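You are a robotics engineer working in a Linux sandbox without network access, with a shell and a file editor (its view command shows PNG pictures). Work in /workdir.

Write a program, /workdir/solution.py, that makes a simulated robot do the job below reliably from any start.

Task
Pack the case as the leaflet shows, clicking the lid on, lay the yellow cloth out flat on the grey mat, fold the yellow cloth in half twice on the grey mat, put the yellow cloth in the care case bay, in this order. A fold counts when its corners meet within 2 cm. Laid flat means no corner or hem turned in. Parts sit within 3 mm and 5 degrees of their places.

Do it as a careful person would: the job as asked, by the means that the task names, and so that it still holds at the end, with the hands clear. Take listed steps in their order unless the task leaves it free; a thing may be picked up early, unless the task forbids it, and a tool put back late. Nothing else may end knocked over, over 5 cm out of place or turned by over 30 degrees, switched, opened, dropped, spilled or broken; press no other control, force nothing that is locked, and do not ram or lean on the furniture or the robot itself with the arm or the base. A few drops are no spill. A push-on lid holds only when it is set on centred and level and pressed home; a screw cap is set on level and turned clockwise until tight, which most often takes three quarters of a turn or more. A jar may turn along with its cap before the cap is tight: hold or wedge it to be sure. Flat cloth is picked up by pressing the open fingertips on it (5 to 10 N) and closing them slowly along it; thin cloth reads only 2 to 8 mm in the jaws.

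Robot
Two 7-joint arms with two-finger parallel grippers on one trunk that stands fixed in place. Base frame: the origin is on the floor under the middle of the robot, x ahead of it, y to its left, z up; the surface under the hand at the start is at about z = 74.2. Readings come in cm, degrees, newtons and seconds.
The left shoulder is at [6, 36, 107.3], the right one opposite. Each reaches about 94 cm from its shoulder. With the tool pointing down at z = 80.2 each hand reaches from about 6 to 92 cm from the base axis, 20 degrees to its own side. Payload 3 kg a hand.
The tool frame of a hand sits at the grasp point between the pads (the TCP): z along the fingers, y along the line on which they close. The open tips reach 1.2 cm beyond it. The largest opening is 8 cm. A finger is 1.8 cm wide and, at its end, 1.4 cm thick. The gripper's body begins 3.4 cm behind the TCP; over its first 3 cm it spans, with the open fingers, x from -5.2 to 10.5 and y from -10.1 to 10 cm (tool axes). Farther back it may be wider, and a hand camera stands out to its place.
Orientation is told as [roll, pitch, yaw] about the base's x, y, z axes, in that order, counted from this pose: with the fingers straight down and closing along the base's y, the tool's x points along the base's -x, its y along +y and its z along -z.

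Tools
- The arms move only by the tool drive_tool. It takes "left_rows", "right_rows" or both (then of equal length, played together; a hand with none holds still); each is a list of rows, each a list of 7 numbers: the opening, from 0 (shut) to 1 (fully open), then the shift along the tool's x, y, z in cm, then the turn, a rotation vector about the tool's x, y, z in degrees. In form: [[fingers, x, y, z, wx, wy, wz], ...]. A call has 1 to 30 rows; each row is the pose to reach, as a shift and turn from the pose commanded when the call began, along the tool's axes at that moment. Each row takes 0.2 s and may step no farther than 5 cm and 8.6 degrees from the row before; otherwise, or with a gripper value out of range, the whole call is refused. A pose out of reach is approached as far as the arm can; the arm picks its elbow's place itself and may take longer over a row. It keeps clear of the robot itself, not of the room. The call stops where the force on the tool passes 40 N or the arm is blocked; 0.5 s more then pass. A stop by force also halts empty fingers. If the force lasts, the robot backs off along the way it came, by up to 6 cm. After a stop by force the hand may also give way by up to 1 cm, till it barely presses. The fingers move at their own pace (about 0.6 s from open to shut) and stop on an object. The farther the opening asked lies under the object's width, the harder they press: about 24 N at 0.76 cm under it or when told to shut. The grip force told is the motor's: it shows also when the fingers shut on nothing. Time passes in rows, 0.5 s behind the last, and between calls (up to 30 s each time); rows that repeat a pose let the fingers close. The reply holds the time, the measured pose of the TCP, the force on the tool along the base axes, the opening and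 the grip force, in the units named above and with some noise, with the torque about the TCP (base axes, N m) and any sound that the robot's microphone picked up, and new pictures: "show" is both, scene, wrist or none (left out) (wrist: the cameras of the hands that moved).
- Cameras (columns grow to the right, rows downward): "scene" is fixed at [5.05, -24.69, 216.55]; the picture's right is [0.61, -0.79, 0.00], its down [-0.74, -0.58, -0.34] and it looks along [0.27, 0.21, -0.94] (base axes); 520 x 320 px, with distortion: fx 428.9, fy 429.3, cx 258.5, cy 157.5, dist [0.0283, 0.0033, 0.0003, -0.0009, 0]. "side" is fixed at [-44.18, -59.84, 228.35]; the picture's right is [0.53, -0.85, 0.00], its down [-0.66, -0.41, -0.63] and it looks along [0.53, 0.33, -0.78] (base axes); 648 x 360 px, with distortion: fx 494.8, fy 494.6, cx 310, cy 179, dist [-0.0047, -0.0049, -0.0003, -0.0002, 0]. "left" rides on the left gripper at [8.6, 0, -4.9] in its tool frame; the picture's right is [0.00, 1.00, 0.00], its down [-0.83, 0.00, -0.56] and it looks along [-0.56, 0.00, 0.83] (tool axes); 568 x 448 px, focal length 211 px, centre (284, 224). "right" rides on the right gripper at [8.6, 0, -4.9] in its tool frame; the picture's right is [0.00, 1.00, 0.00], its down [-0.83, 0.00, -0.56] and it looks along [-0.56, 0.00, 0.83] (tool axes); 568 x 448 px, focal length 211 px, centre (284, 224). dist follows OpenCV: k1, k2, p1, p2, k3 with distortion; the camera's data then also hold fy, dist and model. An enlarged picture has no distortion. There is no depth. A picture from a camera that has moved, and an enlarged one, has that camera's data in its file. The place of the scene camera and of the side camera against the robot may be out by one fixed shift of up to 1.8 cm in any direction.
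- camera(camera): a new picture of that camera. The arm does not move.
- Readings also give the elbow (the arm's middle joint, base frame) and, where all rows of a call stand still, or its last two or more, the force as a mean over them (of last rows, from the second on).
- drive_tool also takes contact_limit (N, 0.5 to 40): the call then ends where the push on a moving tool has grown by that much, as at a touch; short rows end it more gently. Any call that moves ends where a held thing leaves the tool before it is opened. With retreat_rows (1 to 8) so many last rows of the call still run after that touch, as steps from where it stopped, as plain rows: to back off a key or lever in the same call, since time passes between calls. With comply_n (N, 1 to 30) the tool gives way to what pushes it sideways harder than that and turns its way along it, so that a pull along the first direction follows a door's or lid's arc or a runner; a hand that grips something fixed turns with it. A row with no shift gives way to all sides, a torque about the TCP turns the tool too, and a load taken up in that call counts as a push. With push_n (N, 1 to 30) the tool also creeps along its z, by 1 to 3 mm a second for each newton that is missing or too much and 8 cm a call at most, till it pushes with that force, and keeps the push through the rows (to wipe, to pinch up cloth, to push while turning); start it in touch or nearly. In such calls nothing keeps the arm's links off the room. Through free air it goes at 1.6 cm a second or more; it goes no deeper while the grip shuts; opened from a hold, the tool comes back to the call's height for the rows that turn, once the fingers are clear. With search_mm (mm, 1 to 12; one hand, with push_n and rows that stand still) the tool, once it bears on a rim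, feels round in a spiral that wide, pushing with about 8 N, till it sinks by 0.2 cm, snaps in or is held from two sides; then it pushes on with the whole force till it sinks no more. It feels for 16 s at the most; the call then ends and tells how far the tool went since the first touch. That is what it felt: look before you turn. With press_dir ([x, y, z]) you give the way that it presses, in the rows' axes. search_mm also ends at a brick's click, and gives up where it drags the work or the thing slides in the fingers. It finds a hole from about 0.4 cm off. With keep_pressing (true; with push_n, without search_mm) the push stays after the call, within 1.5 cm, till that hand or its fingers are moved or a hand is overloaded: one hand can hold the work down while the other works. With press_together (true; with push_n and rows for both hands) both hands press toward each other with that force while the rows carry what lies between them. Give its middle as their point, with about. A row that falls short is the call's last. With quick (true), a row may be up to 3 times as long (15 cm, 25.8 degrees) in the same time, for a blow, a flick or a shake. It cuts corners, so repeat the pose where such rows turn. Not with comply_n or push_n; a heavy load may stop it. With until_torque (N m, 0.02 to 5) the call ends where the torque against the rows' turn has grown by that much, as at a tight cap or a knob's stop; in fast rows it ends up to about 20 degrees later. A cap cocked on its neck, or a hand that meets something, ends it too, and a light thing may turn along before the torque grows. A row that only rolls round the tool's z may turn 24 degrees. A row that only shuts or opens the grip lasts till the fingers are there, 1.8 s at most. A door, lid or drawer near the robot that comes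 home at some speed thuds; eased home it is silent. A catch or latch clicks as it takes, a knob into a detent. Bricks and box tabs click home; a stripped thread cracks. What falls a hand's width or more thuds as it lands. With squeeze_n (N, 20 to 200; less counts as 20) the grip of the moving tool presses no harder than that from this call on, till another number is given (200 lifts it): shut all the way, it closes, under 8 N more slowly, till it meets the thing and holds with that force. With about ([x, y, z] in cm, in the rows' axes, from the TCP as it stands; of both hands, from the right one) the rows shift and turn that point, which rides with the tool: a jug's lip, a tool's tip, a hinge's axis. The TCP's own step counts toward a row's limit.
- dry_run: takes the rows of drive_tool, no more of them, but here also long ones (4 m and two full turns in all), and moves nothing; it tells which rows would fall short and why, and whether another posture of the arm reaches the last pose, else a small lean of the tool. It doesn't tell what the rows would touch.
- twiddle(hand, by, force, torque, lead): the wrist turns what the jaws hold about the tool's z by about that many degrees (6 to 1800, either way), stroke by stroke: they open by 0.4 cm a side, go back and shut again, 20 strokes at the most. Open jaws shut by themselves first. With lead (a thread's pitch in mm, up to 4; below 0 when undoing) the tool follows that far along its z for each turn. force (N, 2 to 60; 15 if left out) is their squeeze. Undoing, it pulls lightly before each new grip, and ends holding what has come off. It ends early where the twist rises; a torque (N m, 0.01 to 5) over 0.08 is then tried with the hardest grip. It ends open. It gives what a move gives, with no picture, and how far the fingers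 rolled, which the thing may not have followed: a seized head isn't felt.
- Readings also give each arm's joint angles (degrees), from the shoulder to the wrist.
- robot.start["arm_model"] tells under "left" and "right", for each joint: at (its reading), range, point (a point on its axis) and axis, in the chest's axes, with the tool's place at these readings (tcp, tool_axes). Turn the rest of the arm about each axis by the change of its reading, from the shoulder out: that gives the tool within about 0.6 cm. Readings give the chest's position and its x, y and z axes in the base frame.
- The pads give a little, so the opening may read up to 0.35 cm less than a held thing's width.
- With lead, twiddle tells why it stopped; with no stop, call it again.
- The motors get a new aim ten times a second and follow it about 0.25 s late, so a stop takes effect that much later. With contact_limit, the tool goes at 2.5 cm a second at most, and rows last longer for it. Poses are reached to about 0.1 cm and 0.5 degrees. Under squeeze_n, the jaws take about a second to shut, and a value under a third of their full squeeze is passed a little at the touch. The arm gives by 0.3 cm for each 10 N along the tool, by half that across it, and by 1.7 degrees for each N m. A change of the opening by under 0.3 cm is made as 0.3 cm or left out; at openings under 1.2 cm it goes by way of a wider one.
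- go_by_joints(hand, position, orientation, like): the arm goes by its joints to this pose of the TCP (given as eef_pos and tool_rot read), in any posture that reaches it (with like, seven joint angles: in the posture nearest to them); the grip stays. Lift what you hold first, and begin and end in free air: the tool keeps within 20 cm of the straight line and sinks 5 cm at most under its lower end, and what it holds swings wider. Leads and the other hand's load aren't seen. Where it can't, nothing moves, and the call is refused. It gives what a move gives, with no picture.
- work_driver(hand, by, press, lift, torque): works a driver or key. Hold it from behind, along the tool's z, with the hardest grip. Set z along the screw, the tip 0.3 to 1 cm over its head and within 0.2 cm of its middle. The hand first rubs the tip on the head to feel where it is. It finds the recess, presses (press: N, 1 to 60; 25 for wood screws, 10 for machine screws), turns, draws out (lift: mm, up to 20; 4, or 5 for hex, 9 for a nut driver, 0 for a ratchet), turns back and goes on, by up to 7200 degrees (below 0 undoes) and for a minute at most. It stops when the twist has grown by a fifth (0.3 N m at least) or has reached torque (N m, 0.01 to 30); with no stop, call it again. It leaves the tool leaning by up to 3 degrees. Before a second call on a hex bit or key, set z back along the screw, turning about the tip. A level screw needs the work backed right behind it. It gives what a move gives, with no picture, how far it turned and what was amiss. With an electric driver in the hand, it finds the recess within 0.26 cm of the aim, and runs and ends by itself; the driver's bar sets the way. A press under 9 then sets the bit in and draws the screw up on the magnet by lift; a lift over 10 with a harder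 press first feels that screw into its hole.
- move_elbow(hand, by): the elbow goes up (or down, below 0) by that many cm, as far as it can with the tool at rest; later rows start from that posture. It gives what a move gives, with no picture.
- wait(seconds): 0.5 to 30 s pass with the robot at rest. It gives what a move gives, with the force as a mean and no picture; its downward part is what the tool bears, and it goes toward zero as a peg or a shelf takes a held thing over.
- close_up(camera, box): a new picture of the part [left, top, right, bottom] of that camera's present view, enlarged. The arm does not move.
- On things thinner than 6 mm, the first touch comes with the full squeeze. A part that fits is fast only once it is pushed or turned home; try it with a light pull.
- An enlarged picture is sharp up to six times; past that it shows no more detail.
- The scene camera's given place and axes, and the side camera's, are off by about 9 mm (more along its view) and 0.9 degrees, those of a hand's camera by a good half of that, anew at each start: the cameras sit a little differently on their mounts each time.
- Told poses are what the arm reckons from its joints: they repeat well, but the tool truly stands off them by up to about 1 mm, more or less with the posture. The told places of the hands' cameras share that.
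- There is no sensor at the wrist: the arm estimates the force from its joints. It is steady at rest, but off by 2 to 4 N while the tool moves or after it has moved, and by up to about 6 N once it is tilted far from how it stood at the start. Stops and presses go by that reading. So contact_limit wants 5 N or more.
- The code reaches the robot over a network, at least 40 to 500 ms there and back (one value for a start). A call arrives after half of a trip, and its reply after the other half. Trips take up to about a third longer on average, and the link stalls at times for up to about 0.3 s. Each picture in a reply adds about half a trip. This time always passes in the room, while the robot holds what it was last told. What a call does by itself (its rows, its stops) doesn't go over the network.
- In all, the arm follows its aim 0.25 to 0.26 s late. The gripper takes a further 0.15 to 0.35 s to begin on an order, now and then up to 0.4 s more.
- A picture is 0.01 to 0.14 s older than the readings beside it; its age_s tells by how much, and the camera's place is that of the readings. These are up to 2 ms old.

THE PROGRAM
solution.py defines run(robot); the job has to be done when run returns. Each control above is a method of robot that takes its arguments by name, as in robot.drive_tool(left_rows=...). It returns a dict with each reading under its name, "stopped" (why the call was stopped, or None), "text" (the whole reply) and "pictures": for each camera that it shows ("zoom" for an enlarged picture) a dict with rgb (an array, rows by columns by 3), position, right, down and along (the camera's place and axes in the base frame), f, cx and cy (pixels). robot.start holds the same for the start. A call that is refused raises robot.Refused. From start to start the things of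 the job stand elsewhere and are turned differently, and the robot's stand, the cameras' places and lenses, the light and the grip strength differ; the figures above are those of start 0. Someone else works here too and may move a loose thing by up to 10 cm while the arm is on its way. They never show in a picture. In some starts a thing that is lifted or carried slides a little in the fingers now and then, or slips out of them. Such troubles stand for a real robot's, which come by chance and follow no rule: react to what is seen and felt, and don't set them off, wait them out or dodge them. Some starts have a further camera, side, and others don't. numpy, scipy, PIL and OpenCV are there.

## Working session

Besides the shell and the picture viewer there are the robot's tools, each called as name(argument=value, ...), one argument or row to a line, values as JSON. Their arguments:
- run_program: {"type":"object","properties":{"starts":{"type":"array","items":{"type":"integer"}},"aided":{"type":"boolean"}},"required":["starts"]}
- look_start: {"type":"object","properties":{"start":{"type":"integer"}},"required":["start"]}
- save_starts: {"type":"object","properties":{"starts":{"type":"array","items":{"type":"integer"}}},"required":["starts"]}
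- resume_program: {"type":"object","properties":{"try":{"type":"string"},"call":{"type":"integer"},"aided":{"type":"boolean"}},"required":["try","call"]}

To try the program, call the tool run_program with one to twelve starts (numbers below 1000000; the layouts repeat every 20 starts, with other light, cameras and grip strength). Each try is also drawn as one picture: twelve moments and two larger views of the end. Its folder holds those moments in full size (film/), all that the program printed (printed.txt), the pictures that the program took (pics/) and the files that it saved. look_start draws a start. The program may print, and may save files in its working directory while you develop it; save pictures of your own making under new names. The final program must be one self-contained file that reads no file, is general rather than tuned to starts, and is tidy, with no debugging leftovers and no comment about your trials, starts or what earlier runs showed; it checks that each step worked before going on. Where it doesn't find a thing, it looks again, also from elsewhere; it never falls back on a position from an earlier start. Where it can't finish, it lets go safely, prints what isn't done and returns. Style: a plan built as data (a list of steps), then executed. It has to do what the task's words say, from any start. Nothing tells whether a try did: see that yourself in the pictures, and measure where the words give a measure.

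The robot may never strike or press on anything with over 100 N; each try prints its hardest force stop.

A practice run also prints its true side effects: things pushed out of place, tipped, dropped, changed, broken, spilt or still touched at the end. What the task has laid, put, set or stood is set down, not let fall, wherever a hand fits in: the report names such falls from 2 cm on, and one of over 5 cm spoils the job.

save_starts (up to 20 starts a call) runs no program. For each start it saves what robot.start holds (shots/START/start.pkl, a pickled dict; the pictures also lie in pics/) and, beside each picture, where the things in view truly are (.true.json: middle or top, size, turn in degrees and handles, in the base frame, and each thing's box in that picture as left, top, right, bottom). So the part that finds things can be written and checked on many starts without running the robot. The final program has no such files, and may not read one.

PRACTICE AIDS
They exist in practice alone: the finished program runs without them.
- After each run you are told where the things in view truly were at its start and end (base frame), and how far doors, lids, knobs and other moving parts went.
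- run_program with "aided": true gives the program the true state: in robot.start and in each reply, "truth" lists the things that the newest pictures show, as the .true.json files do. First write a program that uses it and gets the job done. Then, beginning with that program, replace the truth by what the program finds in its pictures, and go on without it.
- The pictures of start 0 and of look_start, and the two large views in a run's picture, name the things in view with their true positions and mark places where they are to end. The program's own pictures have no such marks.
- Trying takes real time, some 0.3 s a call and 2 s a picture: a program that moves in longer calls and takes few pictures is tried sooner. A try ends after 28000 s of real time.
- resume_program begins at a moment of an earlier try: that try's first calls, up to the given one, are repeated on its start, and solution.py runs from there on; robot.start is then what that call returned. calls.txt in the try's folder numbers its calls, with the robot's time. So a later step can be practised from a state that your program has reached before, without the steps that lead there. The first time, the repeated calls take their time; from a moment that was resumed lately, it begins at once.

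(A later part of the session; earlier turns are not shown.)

```bash
cd /workdir; python3 -c "
import pickle,json,glob
for s in range(20):
    d=pickle.load(open(f'shots/{s}/start.pkl','rb'))
    th={}
    for f in glob.glob(f'shots/{s}/pics/*.true.json'):
        for t in json.load(open(f))['things']: th[t['name']]=t
    print('==',s,d['left_eef_pos'],d['right_eef_pos'],d['chest position'],list(d['pictures']),d['pictures']['left']['f'],d['pictures']['right']['f'])
    for n,t in sorted(th.items()):
        print('   ',n,{k:v for k,v in t.items() if k not in('name','box','corners','tilt')})
"; mkdir -p v; python3 -c "
import cv2,numpy as np
for cam in ['scene']:
  for part in range(2):
    ims=[cv2.imread(f'shots/{s}/pics/000_{cam}.png') for s in range(part*10,part*10+10)]
    ims=[cv2.resize(i,(520,320)) for i in ims]+[np.zeros((320,520,3),np.uint8)]*2
    cv2.imwrite(f'v/m_{cam}{part}.png',np.vstack([np.hstack(ims[i*3:i*3+3]) for i in range(4)]))
"
```

```text
== 0 [54.92, 40.32, 105.47] [48.2, -5.48, 101.68] [-0.0, 0.01, 107.3] ['scene', 'right', 'left', 'side'] 210.7 210.7
    care case bay {'top': [44.1, -36.0, 74.6], 'size': [22.6, 19.6], 'yaw': -90.0}
    grey mat {'top': [51.0, -3.5, 74.2], 'size': [36.0, 36.0], 'yaw': -90.0}
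    leaflet {'centre': [79.4, -28.9, 87.3], 'size': [42.0, 19.3, 26.5], 'yaw': -107.0, 'foot_top_z': [74.0, 100.5]}
    pine care case {'centre': [48.0, -36.0, 75.7], 'size': [24.0, 29.0, 3.4], 'yaw': -90.0, 'foot_top_z': [74.0, 77.4]}
    polish bottle {'centre': [37.8, 37.2, 78.4], 'size': [3.4, 3.4, 8.7], 'yaw': -79.0, 'foot_top_z': [74.0, 82.7]}
    red lid {'centre': [35.2, 18.0, 74.6], 'size': [5.4, 5.4, 1.3], 'yaw': -126.0, 'foot_top_z': [74.0, 75.3]}
    rouge stick {'centre': [46.4, 23.5, 77.0], 'size': [2.3, 2.3, 6.1], 'yaw': -100.0, 'foot_top_z': [74.0, 80.1]}
    wax brush {'centre': [54.3, 19.7, 77.8], 'size': [2.3, 2.3, 7.6], 'yaw': 28.0, 'foot_top_z': [74.0, 81.6]}
    wax tin {'centre': [44.9, 41.0, 75.8], 'size': [5.0, 5.0, 3.6], 'yaw': 169.0, 'foot_top_z': [74.0, 77.6]}
    yellow cloth {'centre': [58.6, 31.5, 75.8], 'top_z': 79.9, 'own_corners': [[55.6, 42.4, 74.1], [55.5, 33.3, 74.1], [69.1, 23.7, 74.1], [48.5, 27.6, 74.1]], 'lies_open': 0.3}
== 1 [47.78, 28.45, 98.48] [47.89, -7.6, 98.89] [-0.01, 0.02, 107.3] ['scene', 'right', 'left', 'side'] 210.7 210.7
    care case bay {'top': [49.1, -41.0, 74.6], 'size': [22.6, 19.6], 'yaw': -90.0}
    grey mat {'top': [56.0, -8.5, 74.2], 'size': [36.0, 36.0], 'yaw': -90.0}
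    leaflet {'centre': [84.9, -26.7, 87.3], 'size': [42.0, 19.3, 26.5], 'yaw': -100.0, 'foot_top_z': [74.0, 100.5]}
    pine care case {'centre': [53.0, -41.0, 75.7], 'size': [24.0, 29.0, 3.4], 'yaw': -90.0, 'foot_top_z': [74.0, 77.4]}
    polish bottle {'centre': [37.3, 26.9, 78.4], 'size': [3.4, 3.4, 8.7], 'yaw': 141.0, 'foot_top_z': [74.0, 82.7]}
    red lid {'centre': [40.0, 19.2, 74.6], 'size': [5.4, 5.4, 1.3], 'yaw': 136.0, 'foot_top_z': [74.0, 75.3]}
    rouge stick {'centre': [46.9, 15.7, 77.0], 'size': [2.3, 2.3, 6.1], 'yaw': 0.0, 'foot_top_z': [74.0, 80.1]}
    wax brush {'centre': [57.0, 41.8, 77.8], 'size': [2.3, 2.3, 7.6], 'yaw': -4.0, 'foot_top_z': [74.0, 81.6]}
    wax tin {'centre': [50.1, 24.1, 75.8], 'size': [5.0, 5.0, 3.6], 'yaw': -174.0, 'foot_top_z': [74.0, 77.6]}
    yellow cloth {'centre': [67.3, 26.6, 75.8], 'top_z': 78.6, 'own_corners': [[66.8, 38.0, 74.1], [64.7, 29.4, 74.6], [75.9, 17.9, 74.1], [64.2, 23.6, 74.1]], 'lies_open': 0.26}
== 2 [43.69, 33.52, 105.93] [59.23, -13.77, 105.19] [-0.01, 0.01, 107.28] ['scene', 'right', 'left', 'side'] 210.7 210.7
    care case bay {'top': [44.1, -41.0, 74.6], 'size': [22.6, 19.6], 'yaw': -90.0}
    grey mat {'top': [51.0, -8.5, 74.2], 'size': [36.0, 36.0], 'yaw': -90.0}
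    leaflet {'centre': [83.3, -40.1, 87.3], 'size': [42.0, 19.3, 26.5], 'yaw': -98.0, 'foot_top_z': [74.0, 100.5]}
    pine care case {'centre': [48.0, -41.0, 75.7], 'size': [24.0, 29.0, 3.4], 'yaw': -90.0, 'foot_top_z': [74.0, 77.4]}
    polish bottle {'centre': [33.0, 26.7, 78.4], 'size': [3.4, 3.4, 8.7], 'yaw': -7.0, 'foot_top_z': [74.0, 82.7]}
    red lid {'centre': [36.5, 18.2, 74.6], 'size': [5.4, 5.4, 1.3], 'yaw': -36.0, 'foot_top_z': [74.0, 75.3]}
    rouge stick {'centre': [49.3, 21.5, 77.0], 'size': [2.3, 2.3, 6.1], 'yaw': -122.0, 'foot_top_z': [74.0, 80.1]}
    wax brush {'centre': [46.2, 16.4, 77.8], 'size': [2.3, 2.3, 7.6], 'yaw': -159.0, 'foot_top_z': [74.0, 81.6]}
    wax tin {'centre': [34.6, 38.3, 75.8], 'size': [5.0, 5.0, 3.6], 'yaw': -123.0, 'foot_top_z': [74.0, 77.6]}
    yellow cloth {'centre': [63.2, 24.0, 75.8], 'top_z': 80.2, 'own_corners': [[60.5, 36.4, 74.1], [61.2, 26.9, 74.1], [71.1, 18.2, 74.1], [72.2, 18.9, 74.1]], 'lies_open': 0.23}
== 3 [44.76, 41.82, 106.39] [48.33, -3.76, 99.83] [-0.0, 0.03, 107.32] ['scene', 'right', 'left', 'side'] 210.7 210.7
    care case bay {'top': [54.1, -31.0, 74.6], 'size': [22.6, 19.6], 'yaw': -90.0}
    grey mat {'top': [61.0, 1.5, 74.2], 'size': [36.0, 36.0], 'yaw': -90.0}
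    pine care case {'centre': [58.0, -31.0, 75.7], 'size': [24.0, 29.0, 3.4], 'yaw': -90.0, 'foot_top_z': [74.0, 77.4]}
    polish bottle {'centre': [63.3, 25.2, 78.4], 'size': [3.4, 3.4, 8.7], 'yaw': -7.0, 'foot_top_z': [74.0, 82.7]}
    red lid {'centre': [43.5, 30.4, 74.6], 'size': [5.4, 5.4, 1.3], 'yaw': 31.0, 'foot_top_z': [74.0, 75.3]}
    rouge stick {'centre': [45.1, 37.7, 77.0], 'size': [2.3, 2.3, 6.1], 'yaw': 1.0, 'foot_top_z': [74.0, 80.1]}
    wax brush {'centre': [51.7, 29.8, 77.8], 'size': [2.3, 2.3, 7.6], 'yaw': -151.0, 'foot_top_z': [74.0, 81.6]}
    wax tin {'centre': [40.9, 22.5, 75.8], 'size': [5.0, 5.0, 3.6], 'yaw': 0.0, 'foot_top_z': [74.0, 77.6]}
    yellow cloth {'centre': [73.1, 35.9, 75.9], 'top_z': 80.7, 'own_corners': [[72.0, 48.5, 74.5], [69.4, 39.0, 75.8], [81.6, 27.6, 74.1], [68.7, 32.2, 74.1]], 'lies_open': 0.22}
== 4 [56.44, 23.4, 102.63] [50.07, -24.34, 103.69] [0.01, -0.01, 107.31] ['scene', 'right', 'left', 'side'] 210.7 210.7
    care case bay {'top': [44.1, -46.0, 74.6], 'size': [22.6, 19.6], 'yaw': -90.0}
    grey mat {'top': [51.0, -13.5, 74.2], 'size': [36.0, 36.0], 'yaw': -90.0}
    leaflet {'centre': [80.3, -47.3, 87.3], 'size': [42.0, 19.3, 26.5], 'yaw': -93.0, 'foot_top_z': [74.0, 100.5]}
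    pine care case {'centre': [48.0, -46.0, 75.7], 'size': [24.0, 29.0, 3.4], 'yaw': -90.0, 'foot_top_z': [74.0, 77.4]}
    polish bottle {'centre': [34.4, 31.3, 78.4], 'size': [3.4, 3.4, 8.7], 'yaw': 97.0, 'foot_top_z': [74.0, 82.7]}
    red lid {'centre': [39.7, 13.4, 74.6], 'size': [5.4, 5.4, 1.3], 'yaw': 93.0, 'foot_top_z': [74.0, 75.3]}
    rouge stick {'centre': [53.9, 8.3, 77.0], 'size': [2.3, 2.3, 6.1], 'yaw': 69.0, 'foot_top_z': [74.0, 80.1]}
    wax brush {'centre': [47.4, 15.8, 77.8], 'size': [2.3, 2.3, 7.6], 'yaw': -155.0, 'foot_top_z': [74.0, 81.6]}
    wax tin {'centre': [31.8, 9.9, 75.8], 'size': [5.0, 5.0, 3.6], 'yaw': 87.0, 'foot_top_z': [74.0, 77.6]}
    yellow cloth {'centre': [60.4, 19.4, 76.1], 'top_z': 80.1, 'own_corners': [[56.4, 30.2, 74.1], [56.2, 20.6, 74.6], [70.2, 15.6, 74.1], [53.8, 10.5, 74.1]], 'lies_open': 0.25}
== 5 [50.85, 39.2, 101.53] [58.27, -9.38, 98.05] [0.0, 0.01, 107.3] ['scene', 'right', 'left', 'side'] 210.7 210.7
    care case bay {'top': [54.1, -36.0, 74.6], 'size': [22.6, 19.6], 'yaw': -90.0}
    grey mat {'top': [61.0, -3.5, 74.2], 'size': [36.0, 36.0], 'yaw': -90.0}
    leaflet {'centre': [93.5, -22.9, 87.3], 'size': [42.0, 19.3, 26.5], 'yaw': -91.0, 'foot_top_z': [74.0, 100.5]}
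    pine care case {'centre': [58.0, -36.0, 75.7], 'size': [24.0, 29.0, 3.4], 'yaw': -90.0, 'foot_top_z': [74.0, 77.4]}
    polish bottle {'centre': [57.5, 39.2, 78.4], 'size': [3.4, 3.4, 8.7], 'yaw': 156.0, 'foot_top_z': [74.0, 82.7]}
    red lid {'centre': [42.4, 21.0, 74.6], 'size': [5.4, 5.4, 1.3], 'yaw': -146.0, 'foot_top_z': [74.0, 75.3]}
    rouge stick {'centre': [54.2, 34.0, 77.0], 'size': [2.3, 2.3, 6.1], 'yaw': 98.0, 'foot_top_z': [74.0, 80.1]}
    wax brush {'centre': [60.4, 20.5, 77.8], 'size': [2.3, 2.3, 7.6], 'yaw': -131.0, 'foot_top_z': [74.0, 81.6]}
    wax tin {'centre': [51.6, 24.9, 75.8], 'size': [5.0, 5.0, 3.6], 'yaw': -152.0, 'foot_top_z': [74.0, 77.6]}
    yellow cloth {'centre': [67.4, 28.1, 75.9], 'top_z': 80.0, 'own_corners': [[64.9, 39.4, 74.1], [64.1, 29.2, 74.1], [77.6, 22.0, 74.1], [59.1, 21.9, 74.8]], 'lies_open': 0.28}
== 6 [45.93, 45.51, 103.4] [48.33, -3.67, 103.23] [-0.0, -0.01, 107.33] ['scene', 'right', 'left', 'side'] 210.7 210.7
    care case bay {'top': [49.1, -31.0, 74.6], 'size': [22.6, 19.6], 'yaw': -90.0}
    grey mat {'top': [56.0, 1.5, 74.2], 'size': [36.0, 36.0], 'yaw': -90.0}
    pine care case {'centre': [53.0, -31.0, 75.7], 'size': [24.0, 29.0, 3.4], 'yaw': -90.0, 'foot_top_z': [74.0, 77.4]}
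    polish bottle {'centre': [42.7, 40.0, 78.4], 'size': [3.4, 3.4, 8.7], 'yaw': 128.0, 'foot_top_z': [74.0, 82.7]}
    red lid {'centre': [44.8, 32.0, 74.6], 'size': [5.4, 5.4, 1.3], 'yaw': 33.0, 'foot_top_z': [74.0, 75.3]}
    rouge stick {'centre': [52.3, 30.7, 77.0], 'size': [2.3, 2.3, 6.1], 'yaw': 33.0, 'foot_top_z': [74.0, 80.1]}
    wax brush {'centre': [45.3, 49.5, 77.8], 'size': [2.3, 2.3, 7.6], 'yaw': 98.0, 'foot_top_z': [74.0, 81.6]}
    wax tin {'centre': [53.2, 22.8, 75.8], 'size': [5.0, 5.0, 3.6], 'yaw': -165.0, 'foot_top_z': [74.0, 77.6]}
    yellow cloth {'centre': [62.5, 35.7, 76.0], 'top_z': 80.6, 'own_corners': [[59.2, 47.8, 74.4], [59.8, 36.8, 74.3], [73.1, 30.6, 74.1], [53.3, 32.4, 74.1]], 'lies_open': 0.29}
== 7 [46.53, 27.19, 98.3] [47.85, -7.71, 99.07] [-0.01, 0.0, 107.31] ['scene', 'right', 'left', 'side'] 210.7 210.7
    care case bay {'top': [44.1, -41.0, 74.6], 'size': [22.6, 19.6], 'yaw': -90.0}
    grey mat {'top': [51.0, -8.5, 74.2], 'size': [36.0, 36.0], 'yaw': -90.0}
    leaflet {'centre': [81.9, -17.5, 87.3], 'size': [42.0, 19.3, 26.5], 'yaw': -88.0, 'foot_top_z': [74.0, 100.5]}
    pine care case {'centre': [48.0, -41.0, 75.7], 'size': [24.0, 29.0, 3.4], 'yaw': -90.0, 'foot_top_z': [74.0, 77.4]}
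    polish bottle {'centre': [48.6, 26.4, 78.4], 'size': [3.4, 3.4, 8.7], 'yaw': -12.0, 'foot_top_z': [74.0, 82.7]}
    red lid {'centre': [45.8, 41.5, 74.6], 'size': [5.4, 5.4, 1.3], 'yaw': -20.0, 'foot_top_z': [74.0, 75.3]}
    rouge stick {'centre': [38.8, 17.7, 77.0], 'size': [2.3, 2.3, 6.1], 'yaw': 88.0, 'foot_top_z': [74.0, 80.1]}
    wax brush {'centre': [34.3, 15.6, 77.8], 'size': [2.3, 2.3, 7.6], 'yaw': 32.0, 'foot_top_z': [74.0, 81.6]}
    wax tin {'centre': [39.9, 26.3, 75.8], 'size': [5.0, 5.0, 3.6], 'yaw': -112.0, 'foot_top_z': [74.0, 77.6]}
    yellow cloth {'centre': [63.3, 24.8, 76.2], 'top_z': 81.4, 'own_corners': [[57.9, 35.3, 74.1], [60.0, 25.9, 74.9], [75.4, 21.8, 74.1], [55.6, 17.6, 74.1]], 'lies_open': 0.28}
== 8 [54.51, 27.15, 101.8] [56.49, -15.8, 105.09] [-0.02, 0.01, 107.3] ['scene', 'right', 'left', 'side'] 210.7 210.7
    care case bay {'top': [39.1, -46.0, 74.6], 'size': [22.6, 19.6], 'yaw': -90.0}
    grey mat {'top': [46.0, -13.5, 74.2], 'size': [36.0, 36.0], 'yaw': -90.0}
    leaflet {'centre': [77.4, -39.4, 87.3], 'size': [42.0, 19.3, 26.5], 'yaw': -101.0, 'foot_top_z': [74.0, 100.5]}
    pine care case {'centre': [43.0, -46.0, 75.7], 'size': [24.0, 29.0, 3.4], 'yaw': -90.0, 'foot_top_z': [74.0, 77.4]}
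    polish bottle {'centre': [39.2, 32.9, 78.4], 'size': [3.4, 3.4, 8.7], 'yaw': -4.0, 'foot_top_z': [74.0, 82.7]}
    red lid {'centre': [42.6, 18.6, 74.6], 'size': [5.4, 5.4, 1.3], 'yaw': -93.0, 'foot_top_z': [74.0, 75.3]}
    rouge stick {'centre': [29.1, 17.1, 77.0], 'size': [2.3, 2.3, 6.1], 'yaw': -134.0, 'foot_top_z': [74.0, 80.1]}
    wax brush {'centre': [47.7, 32.6, 77.8], 'size': [2.3, 2.3, 7.6], 'yaw': -133.0, 'foot_top_z': [74.0, 81.6]}
    wax tin {'centre': [33.6, 7.4, 75.8], 'size': [5.0, 5.0, 3.6], 'yaw': 56.0, 'foot_top_z': [74.0, 77.6]}
    yellow cloth {'centre': [57.7, 19.0, 76.3], 'top_z': 81.8, 'own_corners': [[51.4, 28.2, 74.1], [56.8, 20.8, 74.3], [68.1, 16.8, 74.1], [57.9, 16.8, 81.8]], 'lies_open': 0.21}
== 9 [48.27, 25.54, 106.4] [56.37, -12.65, 105.09] [0.0, 0.01, 107.31] ['scene', 'right', 'left', 'side'] 210.7 210.7
    care case bay {'top': [44.1, -41.0, 74.6], 'size': [22.6, 19.6], 'yaw': -90.0}
    grey mat {'top': [51.0, -8.5, 74.2], 'size': [36.0, 36.0], 'yaw': -90.0}
    leaflet {'centre': [79.9, -34.2, 87.3], 'size': [42.0, 19.3, 26.5], 'yaw': -104.0, 'foot_top_z': [74.0, 100.5]}
    pine care case {'centre': [48.0, -41.0, 75.7], 'size': [24.0, 29.0, 3.4], 'yaw': -90.0, 'foot_top_z': [74.0, 77.4]}
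    polish bottle {'centre': [40.4, 23.8, 78.4], 'size': [3.4, 3.4, 8.7], 'yaw': 100.0, 'foot_top_z': [74.0, 82.7]}
    red lid {'centre': [34.7, 15.5, 74.6], 'size': [5.4, 5.4, 1.3], 'yaw': -28.0, 'foot_top_z': [74.0, 75.3]}
    rouge stick {'centre': [34.4, 29.4, 77.0], 'size': [2.3, 2.3, 6.1], 'yaw': -168.0, 'foot_top_z': [74.0, 80.1]}
    wax brush {'centre': [43.3, 14.0, 77.8], 'size': [2.3, 2.3, 7.6], 'yaw': 32.0, 'foot_top_z': [74.0, 81.6]}
    wax tin {'centre': [47.0, 28.5, 75.8], 'size': [5.0, 5.0, 3.6], 'yaw': -73.0, 'foot_top_z': [74.0, 77.6]}
    yellow cloth {'centre': [60.4, 25.2, 75.9], 'top_z': 80.8, 'own_corners': [[56.3, 37.2, 74.6], [55.5, 27.4, 74.9], [69.6, 20.4, 74.1], [68.9, 21.9, 74.1]], 'lies_open': 0.23}
== 10 [46.9, 39.09, 98.89] [56.51, -0.4, 104.99] [-0.0, -0.01, 107.29] ['scene', 'right', 'left', 'side'] 210.7 210.7
    care case bay {'top': [49.1, -31.0, 74.6], 'size': [22.6, 19.6], 'yaw': -90.0}
    grey mat {'top': [56.0, 1.5, 74.2], 'size': [36.0, 36.0], 'yaw': -90.0}
    leaflet {'centre': [88.6, -23.1, 87.3], 'size': [42.0, 19.3, 26.5], 'yaw': -91.0, 'foot_top_z': [74.0, 100.5]}
    pine care case {'centre': [53.0, -31.0, 75.7], 'size': [24.0, 29.0, 3.4], 'yaw': -90.0, 'foot_top_z': [74.0, 77.4]}
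    polish bottle {'centre': [42.9, 28.5, 78.4], 'size': [3.4, 3.4, 8.7], 'yaw': -11.0, 'foot_top_z': [74.0, 82.7]}
    red lid {'centre': [52.9, 37.8, 74.6], 'size': [5.4, 5.4, 1.3], 'yaw': 151.0, 'foot_top_z': [74.0, 75.3]}
    rouge stick {'centre': [54.2, 26.8, 77.0], 'size': [2.3, 2.3, 6.1], 'yaw': -6.0, 'foot_top_z': [74.0, 80.1]}
    wax brush {'centre': [48.2, 45.6, 77.8], 'size': [2.3, 2.3, 7.6], 'yaw': -148.0, 'foot_top_z': [74.0, 81.6]}
    wax tin {'centre': [41.8, 43.3, 75.8], 'size': [5.0, 5.0, 3.6], 'yaw': 168.0, 'foot_top_z': [74.0, 77.6]}
    yellow cloth {'centre': [62.8, 39.5, 76.1], 'top_z': 80.3, 'own_corners': [[58.3, 49.4, 74.1], [58.8, 41.5, 74.7], [74.4, 35.2, 74.1], [56.8, 31.3, 74.1]], 'lies_open': 0.26}
== 11 [50.75, 14.66, 108.25] [52.61, -27.5, 102.86] [-0.01, 0.02, 107.29] ['scene', 'right', 'left', 'side'] 210.7 210.7
    care case bay {'top': [39.1, -51.0, 74.6], 'size': [22.6, 19.6], 'yaw': -90.0}
    grey mat {'top': [46.0, -18.5, 74.2], 'size': [36.0, 36.0], 'yaw': -90.0}
    leaflet {'centre': [80.3, -42.3, 87.3], 'size': [42.0, 19.3, 26.5], 'yaw': -94.0, 'foot_top_z': [74.0, 100.5]}
    pine care case {'centre': [43.0, -51.0, 75.7], 'size': [24.0, 29.0, 3.4], 'yaw': -90.0, 'foot_top_z': [74.0, 77.4]}
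    polish bottle {'centre': [40.5, 31.8, 78.4], 'size': [3.4, 3.4, 8.7], 'yaw': -170.0, 'foot_top_z': [74.0, 82.7]}
    red lid {'centre': [31.4, 9.0, 74.6], 'size': [5.4, 5.4, 1.3], 'yaw': -81.0, 'foot_top_z': [74.0, 75.3]}
    rouge stick {'centre': [33.3, 2.8, 77.0], 'size': [2.3, 2.3, 6.1], 'yaw': -67.0, 'foot_top_z': [74.0, 80.1]}
    wax brush {'centre': [33.2, 15.1, 77.8], 'size': [2.3, 2.3, 7.6], 'yaw': 154.0, 'foot_top_z': [74.0, 81.6]}
    wax tin {'centre': [42.5, 18.3, 75.8], 'size': [5.0, 5.0, 3.6], 'yaw': 30.0, 'foot_top_z': [74.0, 77.6]}
    yellow cloth {'centre': [51.9, 19.4, 76.1], 'top_z': 81.4, 'own_corners': [[48.3, 30.5, 74.1], [48.0, 20.4, 75.5], [61.7, 16.5, 74.1], [43.1, 12.5, 74.1]], 'lies_open': 0.27}
== 12 [62.43, 21.83, 104.32] [56.97, -30.2, 102.52] [0.01, -0.0, 107.3] ['scene', 'right', 'left', 'side'] 210.7 210.7
    care case bay {'top': [49.1, -51.0, 74.6], 'size': [22.6, 19.6], 'yaw': -90.0}
    grey mat {'top': [56.0, -18.5, 74.2], 'size': [36.0, 36.0], 'yaw': -90.0}
    leaflet {'centre': [88.0, -52.9, 87.3], 'size': [42.0, 19.3, 26.5], 'yaw': -85.0, 'foot_top_z': [74.0, 100.5]}
    pine care case {'centre': [53.0, -51.0, 75.7], 'size': [24.0, 29.0, 3.4], 'yaw': -90.0, 'foot_top_z': [74.0, 77.4]}
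    polish bottle {'centre': [46.3, 13.5, 78.4], 'size': [3.4, 3.4, 8.7], 'yaw': 70.0, 'foot_top_z': [74.0, 82.7]}
    red lid {'centre': [35.4, 4.6, 74.6], 'size': [5.4, 5.4, 1.3], 'yaw': 115.0, 'foot_top_z': [74.0, 75.3]}
    rouge stick {'centre': [50.1, 7.6, 77.0], 'size': [2.3, 2.3, 6.1], 'yaw': 98.0, 'foot_top_z': [74.0, 80.1]}
    wax brush {'centre': [54.9, 11.0, 77.8], 'size': [2.3, 2.3, 7.6], 'yaw': 166.0, 'foot_top_z': [74.0, 81.6]}
    wax tin {'centre': [36.3, 15.0, 75.8], 'size': [5.0, 5.0, 3.6], 'yaw': -177.0, 'foot_top_z': [74.0, 77.6]}
    yellow cloth {'centre': [68.0, 17.3, 75.8], 'top_z': 80.3, 'own_corners': [[64.8, 30.5, 74.8], [64.4, 19.1, 75.4], [78.5, 9.2, 74.1], [60.7, 16.9, 74.1]], 'lies_open': 0.3}
== 13 [52.41, 29.09, 107.97] [66.12, -19.27, 104.79] [-0.0, 0.01, 107.31] ['scene', 'right', 'left', 'side'] 210.7 210.7
    care case bay {'top': [44.1, -41.0, 74.6], 'size': [22.6, 19.6], 'yaw': -90.0}
    grey mat {'top': [51.0, -8.5, 74.2], 'size': [36.0, 36.0], 'yaw': -90.0}
    leaflet {'centre': [82.8, -30.1, 87.3], 'size': [42.0, 19.3, 26.5], 'yaw': -88.0, 'foot_top_z': [74.0, 100.5]}
    pine care case {'centre': [48.0, -41.0, 75.7], 'size': [24.0, 29.0, 3.4], 'yaw': -90.0, 'foot_top_z': [74.0, 77.4]}
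    polish bottle {'centre': [32.5, 25.7, 78.4], 'size': [3.4, 3.4, 8.7], 'yaw': 39.0, 'foot_top_z': [74.0, 82.7]}
    red lid {'centre': [32.1, 14.4, 74.6], 'size': [5.4, 5.4, 1.3], 'yaw': -24.0, 'foot_top_z': [74.0, 75.3]}
    rouge stick {'centre': [42.9, 16.0, 77.0], 'size': [2.3, 2.3, 6.1], 'yaw': -110.0, 'foot_top_z': [74.0, 80.1]}
    wax brush {'centre': [37.6, 39.8, 77.8], 'size': [2.3, 2.3, 7.6], 'yaw': 138.0, 'foot_top_z': [74.0, 81.6]}
    wax tin {'centre': [42.6, 24.5, 75.8], 'size': [5.0, 5.0, 3.6], 'yaw': -93.0, 'foot_top_z': [74.0, 77.6]}
    yellow cloth {'centre': [58.2, 23.9, 75.8], 'top_z': 80.1, 'own_corners': [[57.1, 35.4, 74.1], [58.5, 25.4, 74.1], [68.5, 18.0, 74.1], [52.2, 15.5, 74.2]], 'lies_open': 0.31}
== 14 [47.09, 36.58, 100.08] [51.09, -7.99, 102.66] [-0.01, 0.01, 107.31] ['scene', 'right', 'left', 'side'] 210.7 210.7
    care case bay {'top': [54.1, -36.0, 74.6], 'size': [22.6, 19.6], 'yaw': -90.0}
    grey mat {'top': [61.0, -3.5, 74.2], 'size': [36.0, 36.0], 'yaw': -90.0}
    pine care case {'centre': [58.0, -36.0, 75.7], 'size': [24.0, 29.0, 3.4], 'yaw': -90.0, 'foot_top_z': [74.0, 77.4]}
    polish bottle {'centre': [61.4, 19.0, 78.4], 'size': [3.4, 3.4, 8.7], 'yaw': -78.0, 'foot_top_z': [74.0, 82.7]}
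    red lid {'centre': [53.9, 25.4, 74.6], 'size': [5.4, 5.4, 1.3], 'yaw': 148.0, 'foot_top_z': [74.0, 75.3]}
    rouge stick {'centre': [41.6, 20.0, 77.0], 'size': [2.3, 2.3, 6.1], 'yaw': 90.0, 'foot_top_z': [74.0, 80.1]}
    wax brush {'centre': [42.4, 35.5, 77.8], 'size': [2.3, 2.3, 7.6], 'yaw': -171.0, 'foot_top_z': [74.0, 81.6]}
    wax tin {'centre': [58.3, 42.4, 75.8], 'size': [5.0, 5.0, 3.6], 'yaw': 151.0, 'foot_top_z': [74.0, 77.6]}
    yellow cloth {'centre': [72.9, 28.5, 76.0], 'top_z': 81.2, 'own_corners': [[71.7, 40.2, 74.3], [69.9, 31.4, 74.7], [82.1, 23.0, 74.1], [63.7, 22.4, 74.1]], 'lies_open': 0.28}
== 15 [58.4, 33.82, 100.09] [66.23, -20.05, 106.88] [-0.01, -0.02, 107.29] ['scene', 'right', 'left', 'side'] 210.7 210.7
    care case bay {'top': [49.1, -41.0, 74.6], 'size': [22.6, 19.6], 'yaw': -90.0}
    grey mat {'top': [56.0, -8.5, 74.2], 'size': [36.0, 36.0], 'yaw': -90.0}
    leaflet {'centre': [85.1, -33.6, 87.3], 'size': [42.0, 19.3, 26.5], 'yaw': -101.0, 'foot_top_z': [74.0, 100.5]}
    pine care case {'centre': [53.0, -41.0, 75.7], 'size': [24.0, 29.0, 3.4], 'yaw': -90.0, 'foot_top_z': [74.0, 77.4]}
    polish bottle {'centre': [44.4, 42.4, 78.4], 'size': [3.4, 3.4, 8.7], 'yaw': 105.0, 'foot_top_z': [74.0, 82.7]}
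    red lid {'centre': [61.5, 39.4, 74.6], 'size': [5.4, 5.4, 1.3], 'yaw': 178.0, 'foot_top_z': [74.0, 75.3]}
    rouge stick {'centre': [41.1, 18.2, 77.0], 'size': [2.3, 2.3, 6.1], 'yaw': 36.0, 'foot_top_z': [74.0, 80.1]}
    wax brush {'centre': [50.3, 13.7, 77.8], 'size': [2.3, 2.3, 7.6], 'yaw': 9.0, 'foot_top_z': [74.0, 81.6]}
    wax tin {'centre': [43.0, 29.1, 75.8], 'size': [5.0, 5.0, 3.6], 'yaw': 178.0, 'foot_top_z': [74.0, 77.6]}
    yellow cloth {'centre': [67.2, 23.5, 75.8], 'top_z': 79.9, 'own_corners': [[61.8, 32.6, 74.1], [62.6, 23.9, 74.3], [77.3, 18.8, 74.1], [76.2, 19.6, 74.5]], 'lies_open': 0.22}
== 16 [45.79, 31.46, 101.14] [48.16, -5.6, 103.81] [0.01, -0.0, 107.3] ['scene', 'right', 'left', 'side'] 210.7 210.7
    care case bay {'top': [54.1, -36.0, 74.6], 'size': [22.6, 19.6], 'yaw': -90.0}
    grey mat {'top': [61.0, -3.5, 74.2], 'size': [36.0, 36.0], 'yaw': -90.0}
    pine care case {'centre': [58.0, -36.0, 75.7], 'size': [24.0, 29.0, 3.4], 'yaw': -90.0, 'foot_top_z': [74.0, 77.4]}
    polish bottle {'centre': [60.9, 44.8, 78.4], 'size': [3.4, 3.4, 8.7], 'yaw': -168.0, 'foot_top_z': [74.0, 82.7]}
    red lid {'centre': [53.7, 29.8, 74.6], 'size': [5.4, 5.4, 1.3], 'yaw': 140.0, 'foot_top_z': [74.0, 75.3]}
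    rouge stick {'centre': [43.5, 20.4, 77.0], 'size': [2.3, 2.3, 6.1], 'yaw': 33.0, 'foot_top_z': [74.0, 80.1]}
    wax brush {'centre': [61.2, 24.8, 77.8], 'size': [2.3, 2.3, 7.6], 'yaw': 40.0, 'foot_top_z': [74.0, 81.6]}
    wax tin {'centre': [45.1, 44.0, 75.8], 'size': [5.0, 5.0, 3.6], 'yaw': -49.0, 'foot_top_z': [74.0, 77.6]}
    yellow cloth {'centre': [66.9, 32.5, 75.7], 'top_z': 78.8, 'own_corners': [[64.1, 42.8, 74.1], [64.6, 33.4, 74.3], [76.2, 25.8, 74.1], [63.0, 25.7, 74.1]], 'lies_open': 0.23}
== 17 [62.6, 16.61, 103.46] [52.53, -20.01, 101.52] [-0.01, -0.02, 107.31] ['scene', 'right', 'left', 'side'] 210.7 210.7
    care case bay {'top': [54.1, -51.0, 74.6], 'size': [22.6, 19.6], 'yaw': -90.0}
    grey mat {'top': [61.0, -18.5, 74.2], 'size': [36.0, 36.0], 'yaw': -90.0}
    leaflet {'centre': [90.6, -32.6, 87.3], 'size': [42.0, 19.3, 26.5], 'yaw': -92.0, 'foot_top_z': [74.0, 100.5]}
    pine care case {'centre': [58.0, -51.0, 75.7], 'size': [24.0, 29.0, 3.4], 'yaw': -90.0, 'foot_top_z': [74.0, 77.4]}
    polish bottle {'centre': [51.5, 10.8, 78.4], 'size': [3.4, 3.4, 8.7], 'yaw': -168.0, 'foot_top_z': [74.0, 82.7]}
    red lid {'centre': [51.6, 1.7, 74.8], 'size': [5.4, 5.4, 1.3], 'yaw': 53.0, 'foot_top_z': [74.0, 75.6]}
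    rouge stick {'centre': [42.0, 5.9, 77.0], 'size': [2.3, 2.3, 6.1], 'yaw': -105.0, 'foot_top_z': [74.0, 80.1]}
    wax brush {'centre': [46.0, 28.5, 77.8], 'size': [2.3, 2.3, 7.6], 'yaw': 4.0, 'foot_top_z': [74.0, 81.6]}
    wax tin {'centre': [41.4, 16.5, 75.8], 'size': [5.0, 5.0, 3.6], 'yaw': 177.0, 'foot_top_z': [74.0, 77.6]}
    yellow cloth {'centre': [67.3, 19.4, 75.7], 'top_z': 79.4, 'own_corners': [[66.4, 30.3, 74.1], [64.6, 21.2, 74.1], [78.0, 12.3, 74.1], [56.1, 14.7, 74.1]], 'lies_open': 0.33}
== 18 [48.1, 33.29, 102.34] [55.7, -10.71, 98.32] [0.01, 0.0, 107.29] ['scene', 'right', 'left', 'side'] 210.7 210.7
    care case bay {'top': [59.1, -36.0, 74.6], 'size': [22.6, 19.6], 'yaw': -90.0}
    grey mat {'top': [66.0, -3.5, 74.2], 'size': [36.0, 36.0], 'yaw': -90.0}
    pine care case {'centre': [63.0, -36.0, 75.7], 'size': [24.0, 29.0, 3.4], 'yaw': -90.0, 'foot_top_z': [74.0, 77.4]}
    polish bottle {'centre': [55.7, 20.2, 78.4], 'size': [3.4, 3.4, 8.7], 'yaw': 29.0, 'foot_top_z': [74.0, 82.7]}
    red lid {'centre': [47.8, 21.3, 74.6], 'size': [5.4, 5.4, 1.3], 'yaw': -117.0, 'foot_top_z': [74.0, 75.3]}
    rouge stick {'centre': [69.6, 19.0, 77.0], 'size': [2.3, 2.3, 6.1], 'yaw': 81.0, 'foot_top_z': [74.0, 80.1]}
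    wax brush {'centre': [61.9, 39.5, 77.8], 'size': [2.3, 2.3, 7.6], 'yaw': -44.0, 'foot_top_z': [74.0, 81.6]}
    wax tin {'centre': [51.8, 30.8, 75.8], 'size': [5.0, 5.0, 3.6], 'yaw': 109.0, 'foot_top_z': [74.0, 77.6]}
    yellow cloth {'centre': [72.7, 28.9, 76.0], 'top_z': 79.9, 'own_corners': [[70.0, 39.7, 74.1], [68.3, 30.1, 74.1], [84.3, 23.8, 74.1], [66.4, 21.4, 74.1]], 'lies_open': 0.28}
== 19 [51.68, 24.96, 105.17] [53.59, -15.17, 102.75] [-0.01, -0.02, 107.29] ['scene', 'right', 'left', 'side'] 210.7 210.7
    care case bay {'top': [49.1, -41.0, 74.6], 'size': [22.6, 19.6], 'yaw': -90.0}
    grey mat {'top': [56.0, -8.5, 74.2], 'size': [36.0, 36.0], 'yaw': -90.0}
    leaflet {'centre': [86.6, -29.5, 87.3], 'size': [42.0, 19.3, 26.5], 'yaw': -100.0, 'foot_top_z': [74.0, 100.5]}
    pine care case {'centre': [53.0, -41.0, 75.7], 'size': [24.0, 29.0, 3.4], 'yaw': -90.0, 'foot_top_z': [74.0, 77.4]}
    polish bottle {'centre': [46.7, 18.2, 78.4], 'size': [3.4, 3.4, 8.7], 'yaw': 173.0, 'foot_top_z': [74.0, 82.7]}
    red lid {'centre': [45.8, 41.3, 74.6], 'size': [5.4, 5.4, 1.3], 'yaw': -98.0, 'foot_top_z': [74.0, 75.3]}
    rouge stick {'centre': [52.1, 15.1, 77.0], 'size': [2.3, 2.3, 6.1], 'yaw': 54.0, 'foot_top_z': [74.0, 80.1]}
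    wax brush {'centre': [59.6, 14.4, 77.8], 'size': [2.3, 2.3, 7.6], 'yaw': -5.0, 'foot_top_z': [74.0, 81.6]}
    wax tin {'centre': [38.9, 19.9, 75.8], 'size': [5.0, 5.0, 3.6], 'yaw': 81.0, 'foot_top_z': [74.0, 77.6]}
    yellow cloth {'centre': [62.0, 30.1, 76.3], 'top_z': 80.7, 'own_corners': [[58.6, 40.9, 74.1], [57.5, 32.2, 75.6], [70.5, 25.3, 74.1], [60.8, 24.8, 77.7]], 'lies_open': 0.19}
```

View /workdir/v/m_scene0.png

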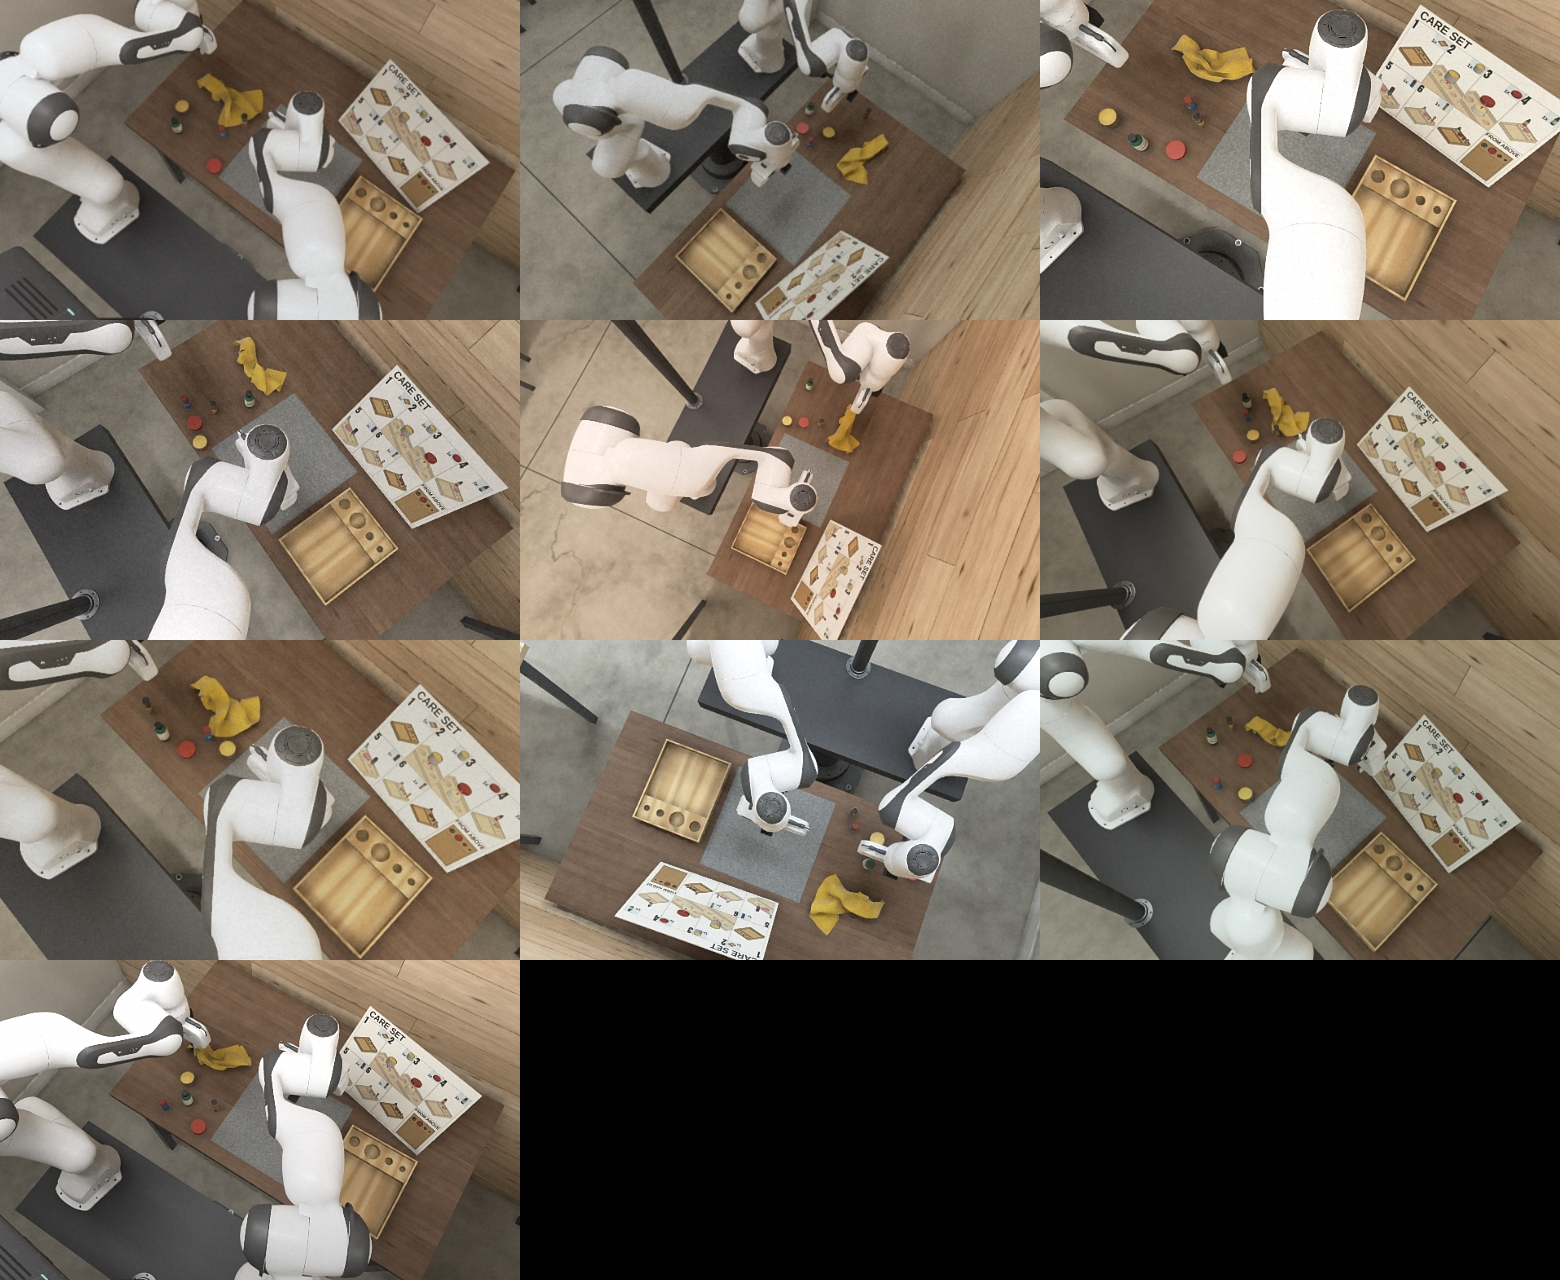

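```bash
mkdir -p /workdir/dev; cd /workdir; cat > dev/base0.py <<'EOF'
import numpy as np, cv2, pickle, json
from scipy.spatial.transform import Rotation as Rot
R0=np.diag([-1.,1.,-1.])
def ori(roll=0,pitch=0,yaw=0):
    return Rot.from_euler('xyz',[roll,pitch,yaw],degrees=True).as_matrix()@R0
class Bot:
    def __init__(s,robot):
        s.r=robot; s.last=robot.start
        s.p={h:np.array(s.last[h+'_eef_pos'],float) for h in('left','right')}
        s.R={h:ori(*s.last[h+'_tool_rot']) for h in('left','right')}
        s.g={h:min(1,s.last[h+'_width']/8+0.002) for h in('left','right')}
    def move(s,h,p=None,R=None,g=None,step=4.0,hold=0,**kw):
        p=s.p[h] if p is None else np.array(p,float); R=s.R[h] if R is None else R
        if g is not None: s.g[h]=g
        while True:
            d=s.R[h].T@(p-s.p[h]); w=Rot.from_matrix(s.R[h].T@R).as_rotvec(degrees=True)
            n=max(1,int(np.ceil(max(np.linalg.norm(d)/step,np.linalg.norm(w)/8))))
            m=min(n,30-hold)
            rows=[[s.g[h],*(d*i/n),*(w*i/n)] for i in range(1,m+1)]
            rows+=[rows[-1]]*hold
            o=s.r.drive_tool(**{h+'_rows':[[float(x) for x in r] for r in rows]},**kw); s.last=o
            if o['stopped']:
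                print('stopped',o['stopped']); s.p[h]=np.array(o[h+'_eef_pos']); s.R[h]=ori(*o[h+'_tool_rot']); return o
            s.p[h]=s.p[h]+s.R[h]@(d*m/n); s.R[h]=s.R[h]@Rot.from_rotvec(w*m/n,degrees=True).as_matrix()
            if m==n: return o
EOF
cat dev/base0.py > solution.py; cat >> solution.py <<'EOF'
def run(robot):
    b=Bot(robot)
    T={t['name']:t for t in robot.start['truth']} if isinstance(robot.start['truth'],list) else robot.start['truth']
    print(T)
    L=T['leaflet']['centre']; C=T['pine care case']['centre']
    o=b.move('right',[L[0]-24,L[1]+3,108],ori(0,-20,0)); print(o['text'])
    robot.camera(camera='right')
    robot.close_up(camera='right',box=[134,60,434,300])
    o=b.move('right',[C[0]+14,C[1],95],ori(0,0,0)); print(o['text'])
    robot.camera(camera='right')
    o=robot.close_up(camera='right',box=[184,60,384,220]); print(o['text'], {k:v for k,v in o['pictures']['zoom'].items() if k!='rgb'},o['pictures']['zoom']['rgb'].shape)
    o=b.move('left',[52,28,100],ori(0,20,0)); print(o['text'])
    robot.camera(camera='left')
    robot.close_up(camera='left',box=[134,20,434,260])
    o=robot.close_up(camera='scene',box=[330,50,500,220])
    print(o.keys())
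EOF
```

```text
(no output)
```

run_program(
  starts=[0],
  aided=true,
)

```text
start 0: the program ran to its end; ended at 7 s after 10 calls; force stops 0; side effects: none; picture: runs/002_start0/film.png
truly, at the start (base frame, cm): polish bottle middle [37.8, 37.2, 78.4], turned -79.0 degrees; wax tin middle [44.9, 41.0, 75.8], turned 169.0 degrees; rouge stick middle [46.4, 23.5, 77.0], turned -100.0 degrees; wax brush middle [54.3, 19.7, 77.8], turned 28.0 degrees; red lid middle [35.2, 18.0, 74.6], turned -126.0 degrees; yellow cloth middle [58.6, 31.5, 75.8], its own corners [[55.6, 42.4, 74.1], [55.5, 33.3, 74.1], [69.1, 23.7, 74.1], [48.5, 27.6, 74.1]], 30% lying open; grey mat top [51.0, -3.5, 74.2], turned -90.0 degrees; care case bay top [44.1, -36.0, 74.6], turned -90.0 degrees; pine care case middle [48.0, -36.0, 75.7], turned -90.0 degrees; leaflet middle [79.4, -28.9, 87.3], turned -107.0 degrees
truly, at the end (base frame, cm): polish bottle middle [37.8, 37.2, 78.4], turned -79.0 degrees; wax tin middle [44.9, 41.0, 75.8], turned 169.0 degrees; rouge stick middle [46.4, 23.5, 77.0], turned -100.0 degrees; wax brush middle [54.3, 19.7, 77.8], turned 28.0 degrees; red lid middle [35.2, 18.0, 74.6], turned -126.0 degrees; yellow cloth middle [58.6, 31.5, 75.8], its own corners [[55.6, 42.4, 74.1], [55.5, 33.3, 74.1], [69.1, 23.7, 74.1], [48.5, 27.6, 74.1]], 30% lying open; grey mat top [51.0, -3.5, 74.2], turned -90.0 degrees; care case bay top [44.1, -36.0, 74.6], turned -90.0 degrees; leaflet middle [79.4, -28.9, 87.3], turned -107.0 degrees; pine care case middle [48.0, -36.0, 75.7], turned -90.0 degrees
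.99
left_grasp_force: 0.1
left_joint angles: [-3.6, -8.6, -1.4, 131.0, -0.2, 57.5, -4.7]
left_elbow: [9.38, 36.42, 139.8]
right_eef_pos: [55.38, -25.93, 108.1]
right_tool_rot: [0.0, -19.7, 0.2]
right_contact_force: [0.9, 1.7, -0.4]
right_wrist_torque: [-0.26, 0.09, 0.07]
right_width: 7.99
right_grasp_force: 0.0
right_joint angles: [19.8, -16.4, -7.5, 141.1, -10.4, 36.2, 19.5]
right_elbow: [5.31, -37.41, 139.89]
right joints allow a turn about the tool's z of: [150.0, -260.0]
chest position: [-0.0, 0.03, 107.3]
chest axes: [[1.0, -0.0001, 0.0], [0.0001, 1.0, -0.0002], [0.0, 0.0002, 1.0]]
clock: 4.2
left_eef_pos: [54.9, 40.32, 105.47]
left_tool_rot: [0.0, -0.1, 0.2]
left_contact_force: [-0.4, 0.0, -0.8]
left_wrist_torque: [0.02, 0.01, 0.02]
left_width: 7.99
left_grasp_force: 0.0
left_joint angles: [-3.6, -8.6, -1.4, 131.0, -0.2, 57.5, -4.7]
left_elbow: [9.38, 36.42, 139.8]
right_eef_pos: [61.91, -36.07, 95.02]
right_tool_rot: [-0.1, 0.2, 0.2]
right_contact_force: [-0.1, 1.0, -0.3]
right_wrist_torque: [-0.16, 0.01, 0.07]
right_width: 7.99
right_grasp_force: 0.1
right_joint angles: [15.2, 11.3, -15.5, 123.6, 4.1, 45.8, -3.1]
right_elbow: [20.09, -34.5, 136.69]
right joints allow a turn about the tool's z of: [150.0, -210.0]
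chest position: [-0.03, 0.03, 107.3]
chest axes: [[1.0, 0.0, 0.0003], [0.0, 1.0, -0.0002], [-0.0003, 0.0002, 1.0]]
2.80 times; it has an f, cx and cy of its own {'position': array([ 53.37, -35.99,  99.84]), 'right': array([-0.002 ,  1.    , -0.0026]), 'down': array([0.828 , 0.0031, 0.5607]), 'along': array([ 0.5607, -0.0011, -0.828 ]), 'f': 590.0, 'cx': 284.0, 'cy': 459.2, 'age_s': 0.029} (448, 568, 3)
clock: 6.2
left_eef_pos: [51.9, 27.97, 100.0]
left_tool_rot: [-0.1, 19.9, 0.1]
left_contact_force: [0.2, -0.8, 1.4]
left_wrist_torque: [0.19, 0.11, 0.09]
left_width: 7.99
left_grasp_force: 0.1
left_joint angles: [2.9, 2.2, 5.9, 124.2, 3.1, 73.3, 7.5]
left_elbow: [15.4, 34.69, 138.6]
right_eef_pos: [61.94, -35.99, 95.01]
right_tool_rot: [-0.2, 0.0, 0.1]
right_contact_force: [0.1, -0.1, -0.2]
right_wrist_torque: [-0.08, 0.03, 0.2]
right_width: 7.99
right_grasp_force: 0.0
right_joint angles: [15.3, 11.2, -15.5, 123.8, 3.9, 45.5, -2.8]
right_elbow: [20.0, -34.48, 136.82]
left joints allow a turn about the tool's z of: [210.0, -110.0]
chest position: [-0.02, 0.02, 107.3]
chest axes: [[1.0, 0.0, 0.0002], [0.0, 1.0, -0.0001], [-0.0002, 0.0001, 1.0]]
dict_keys(['stopped', 'text', '1.89 times; it has an f, cx and cy of its own', 'truth', 'pictures'])
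```

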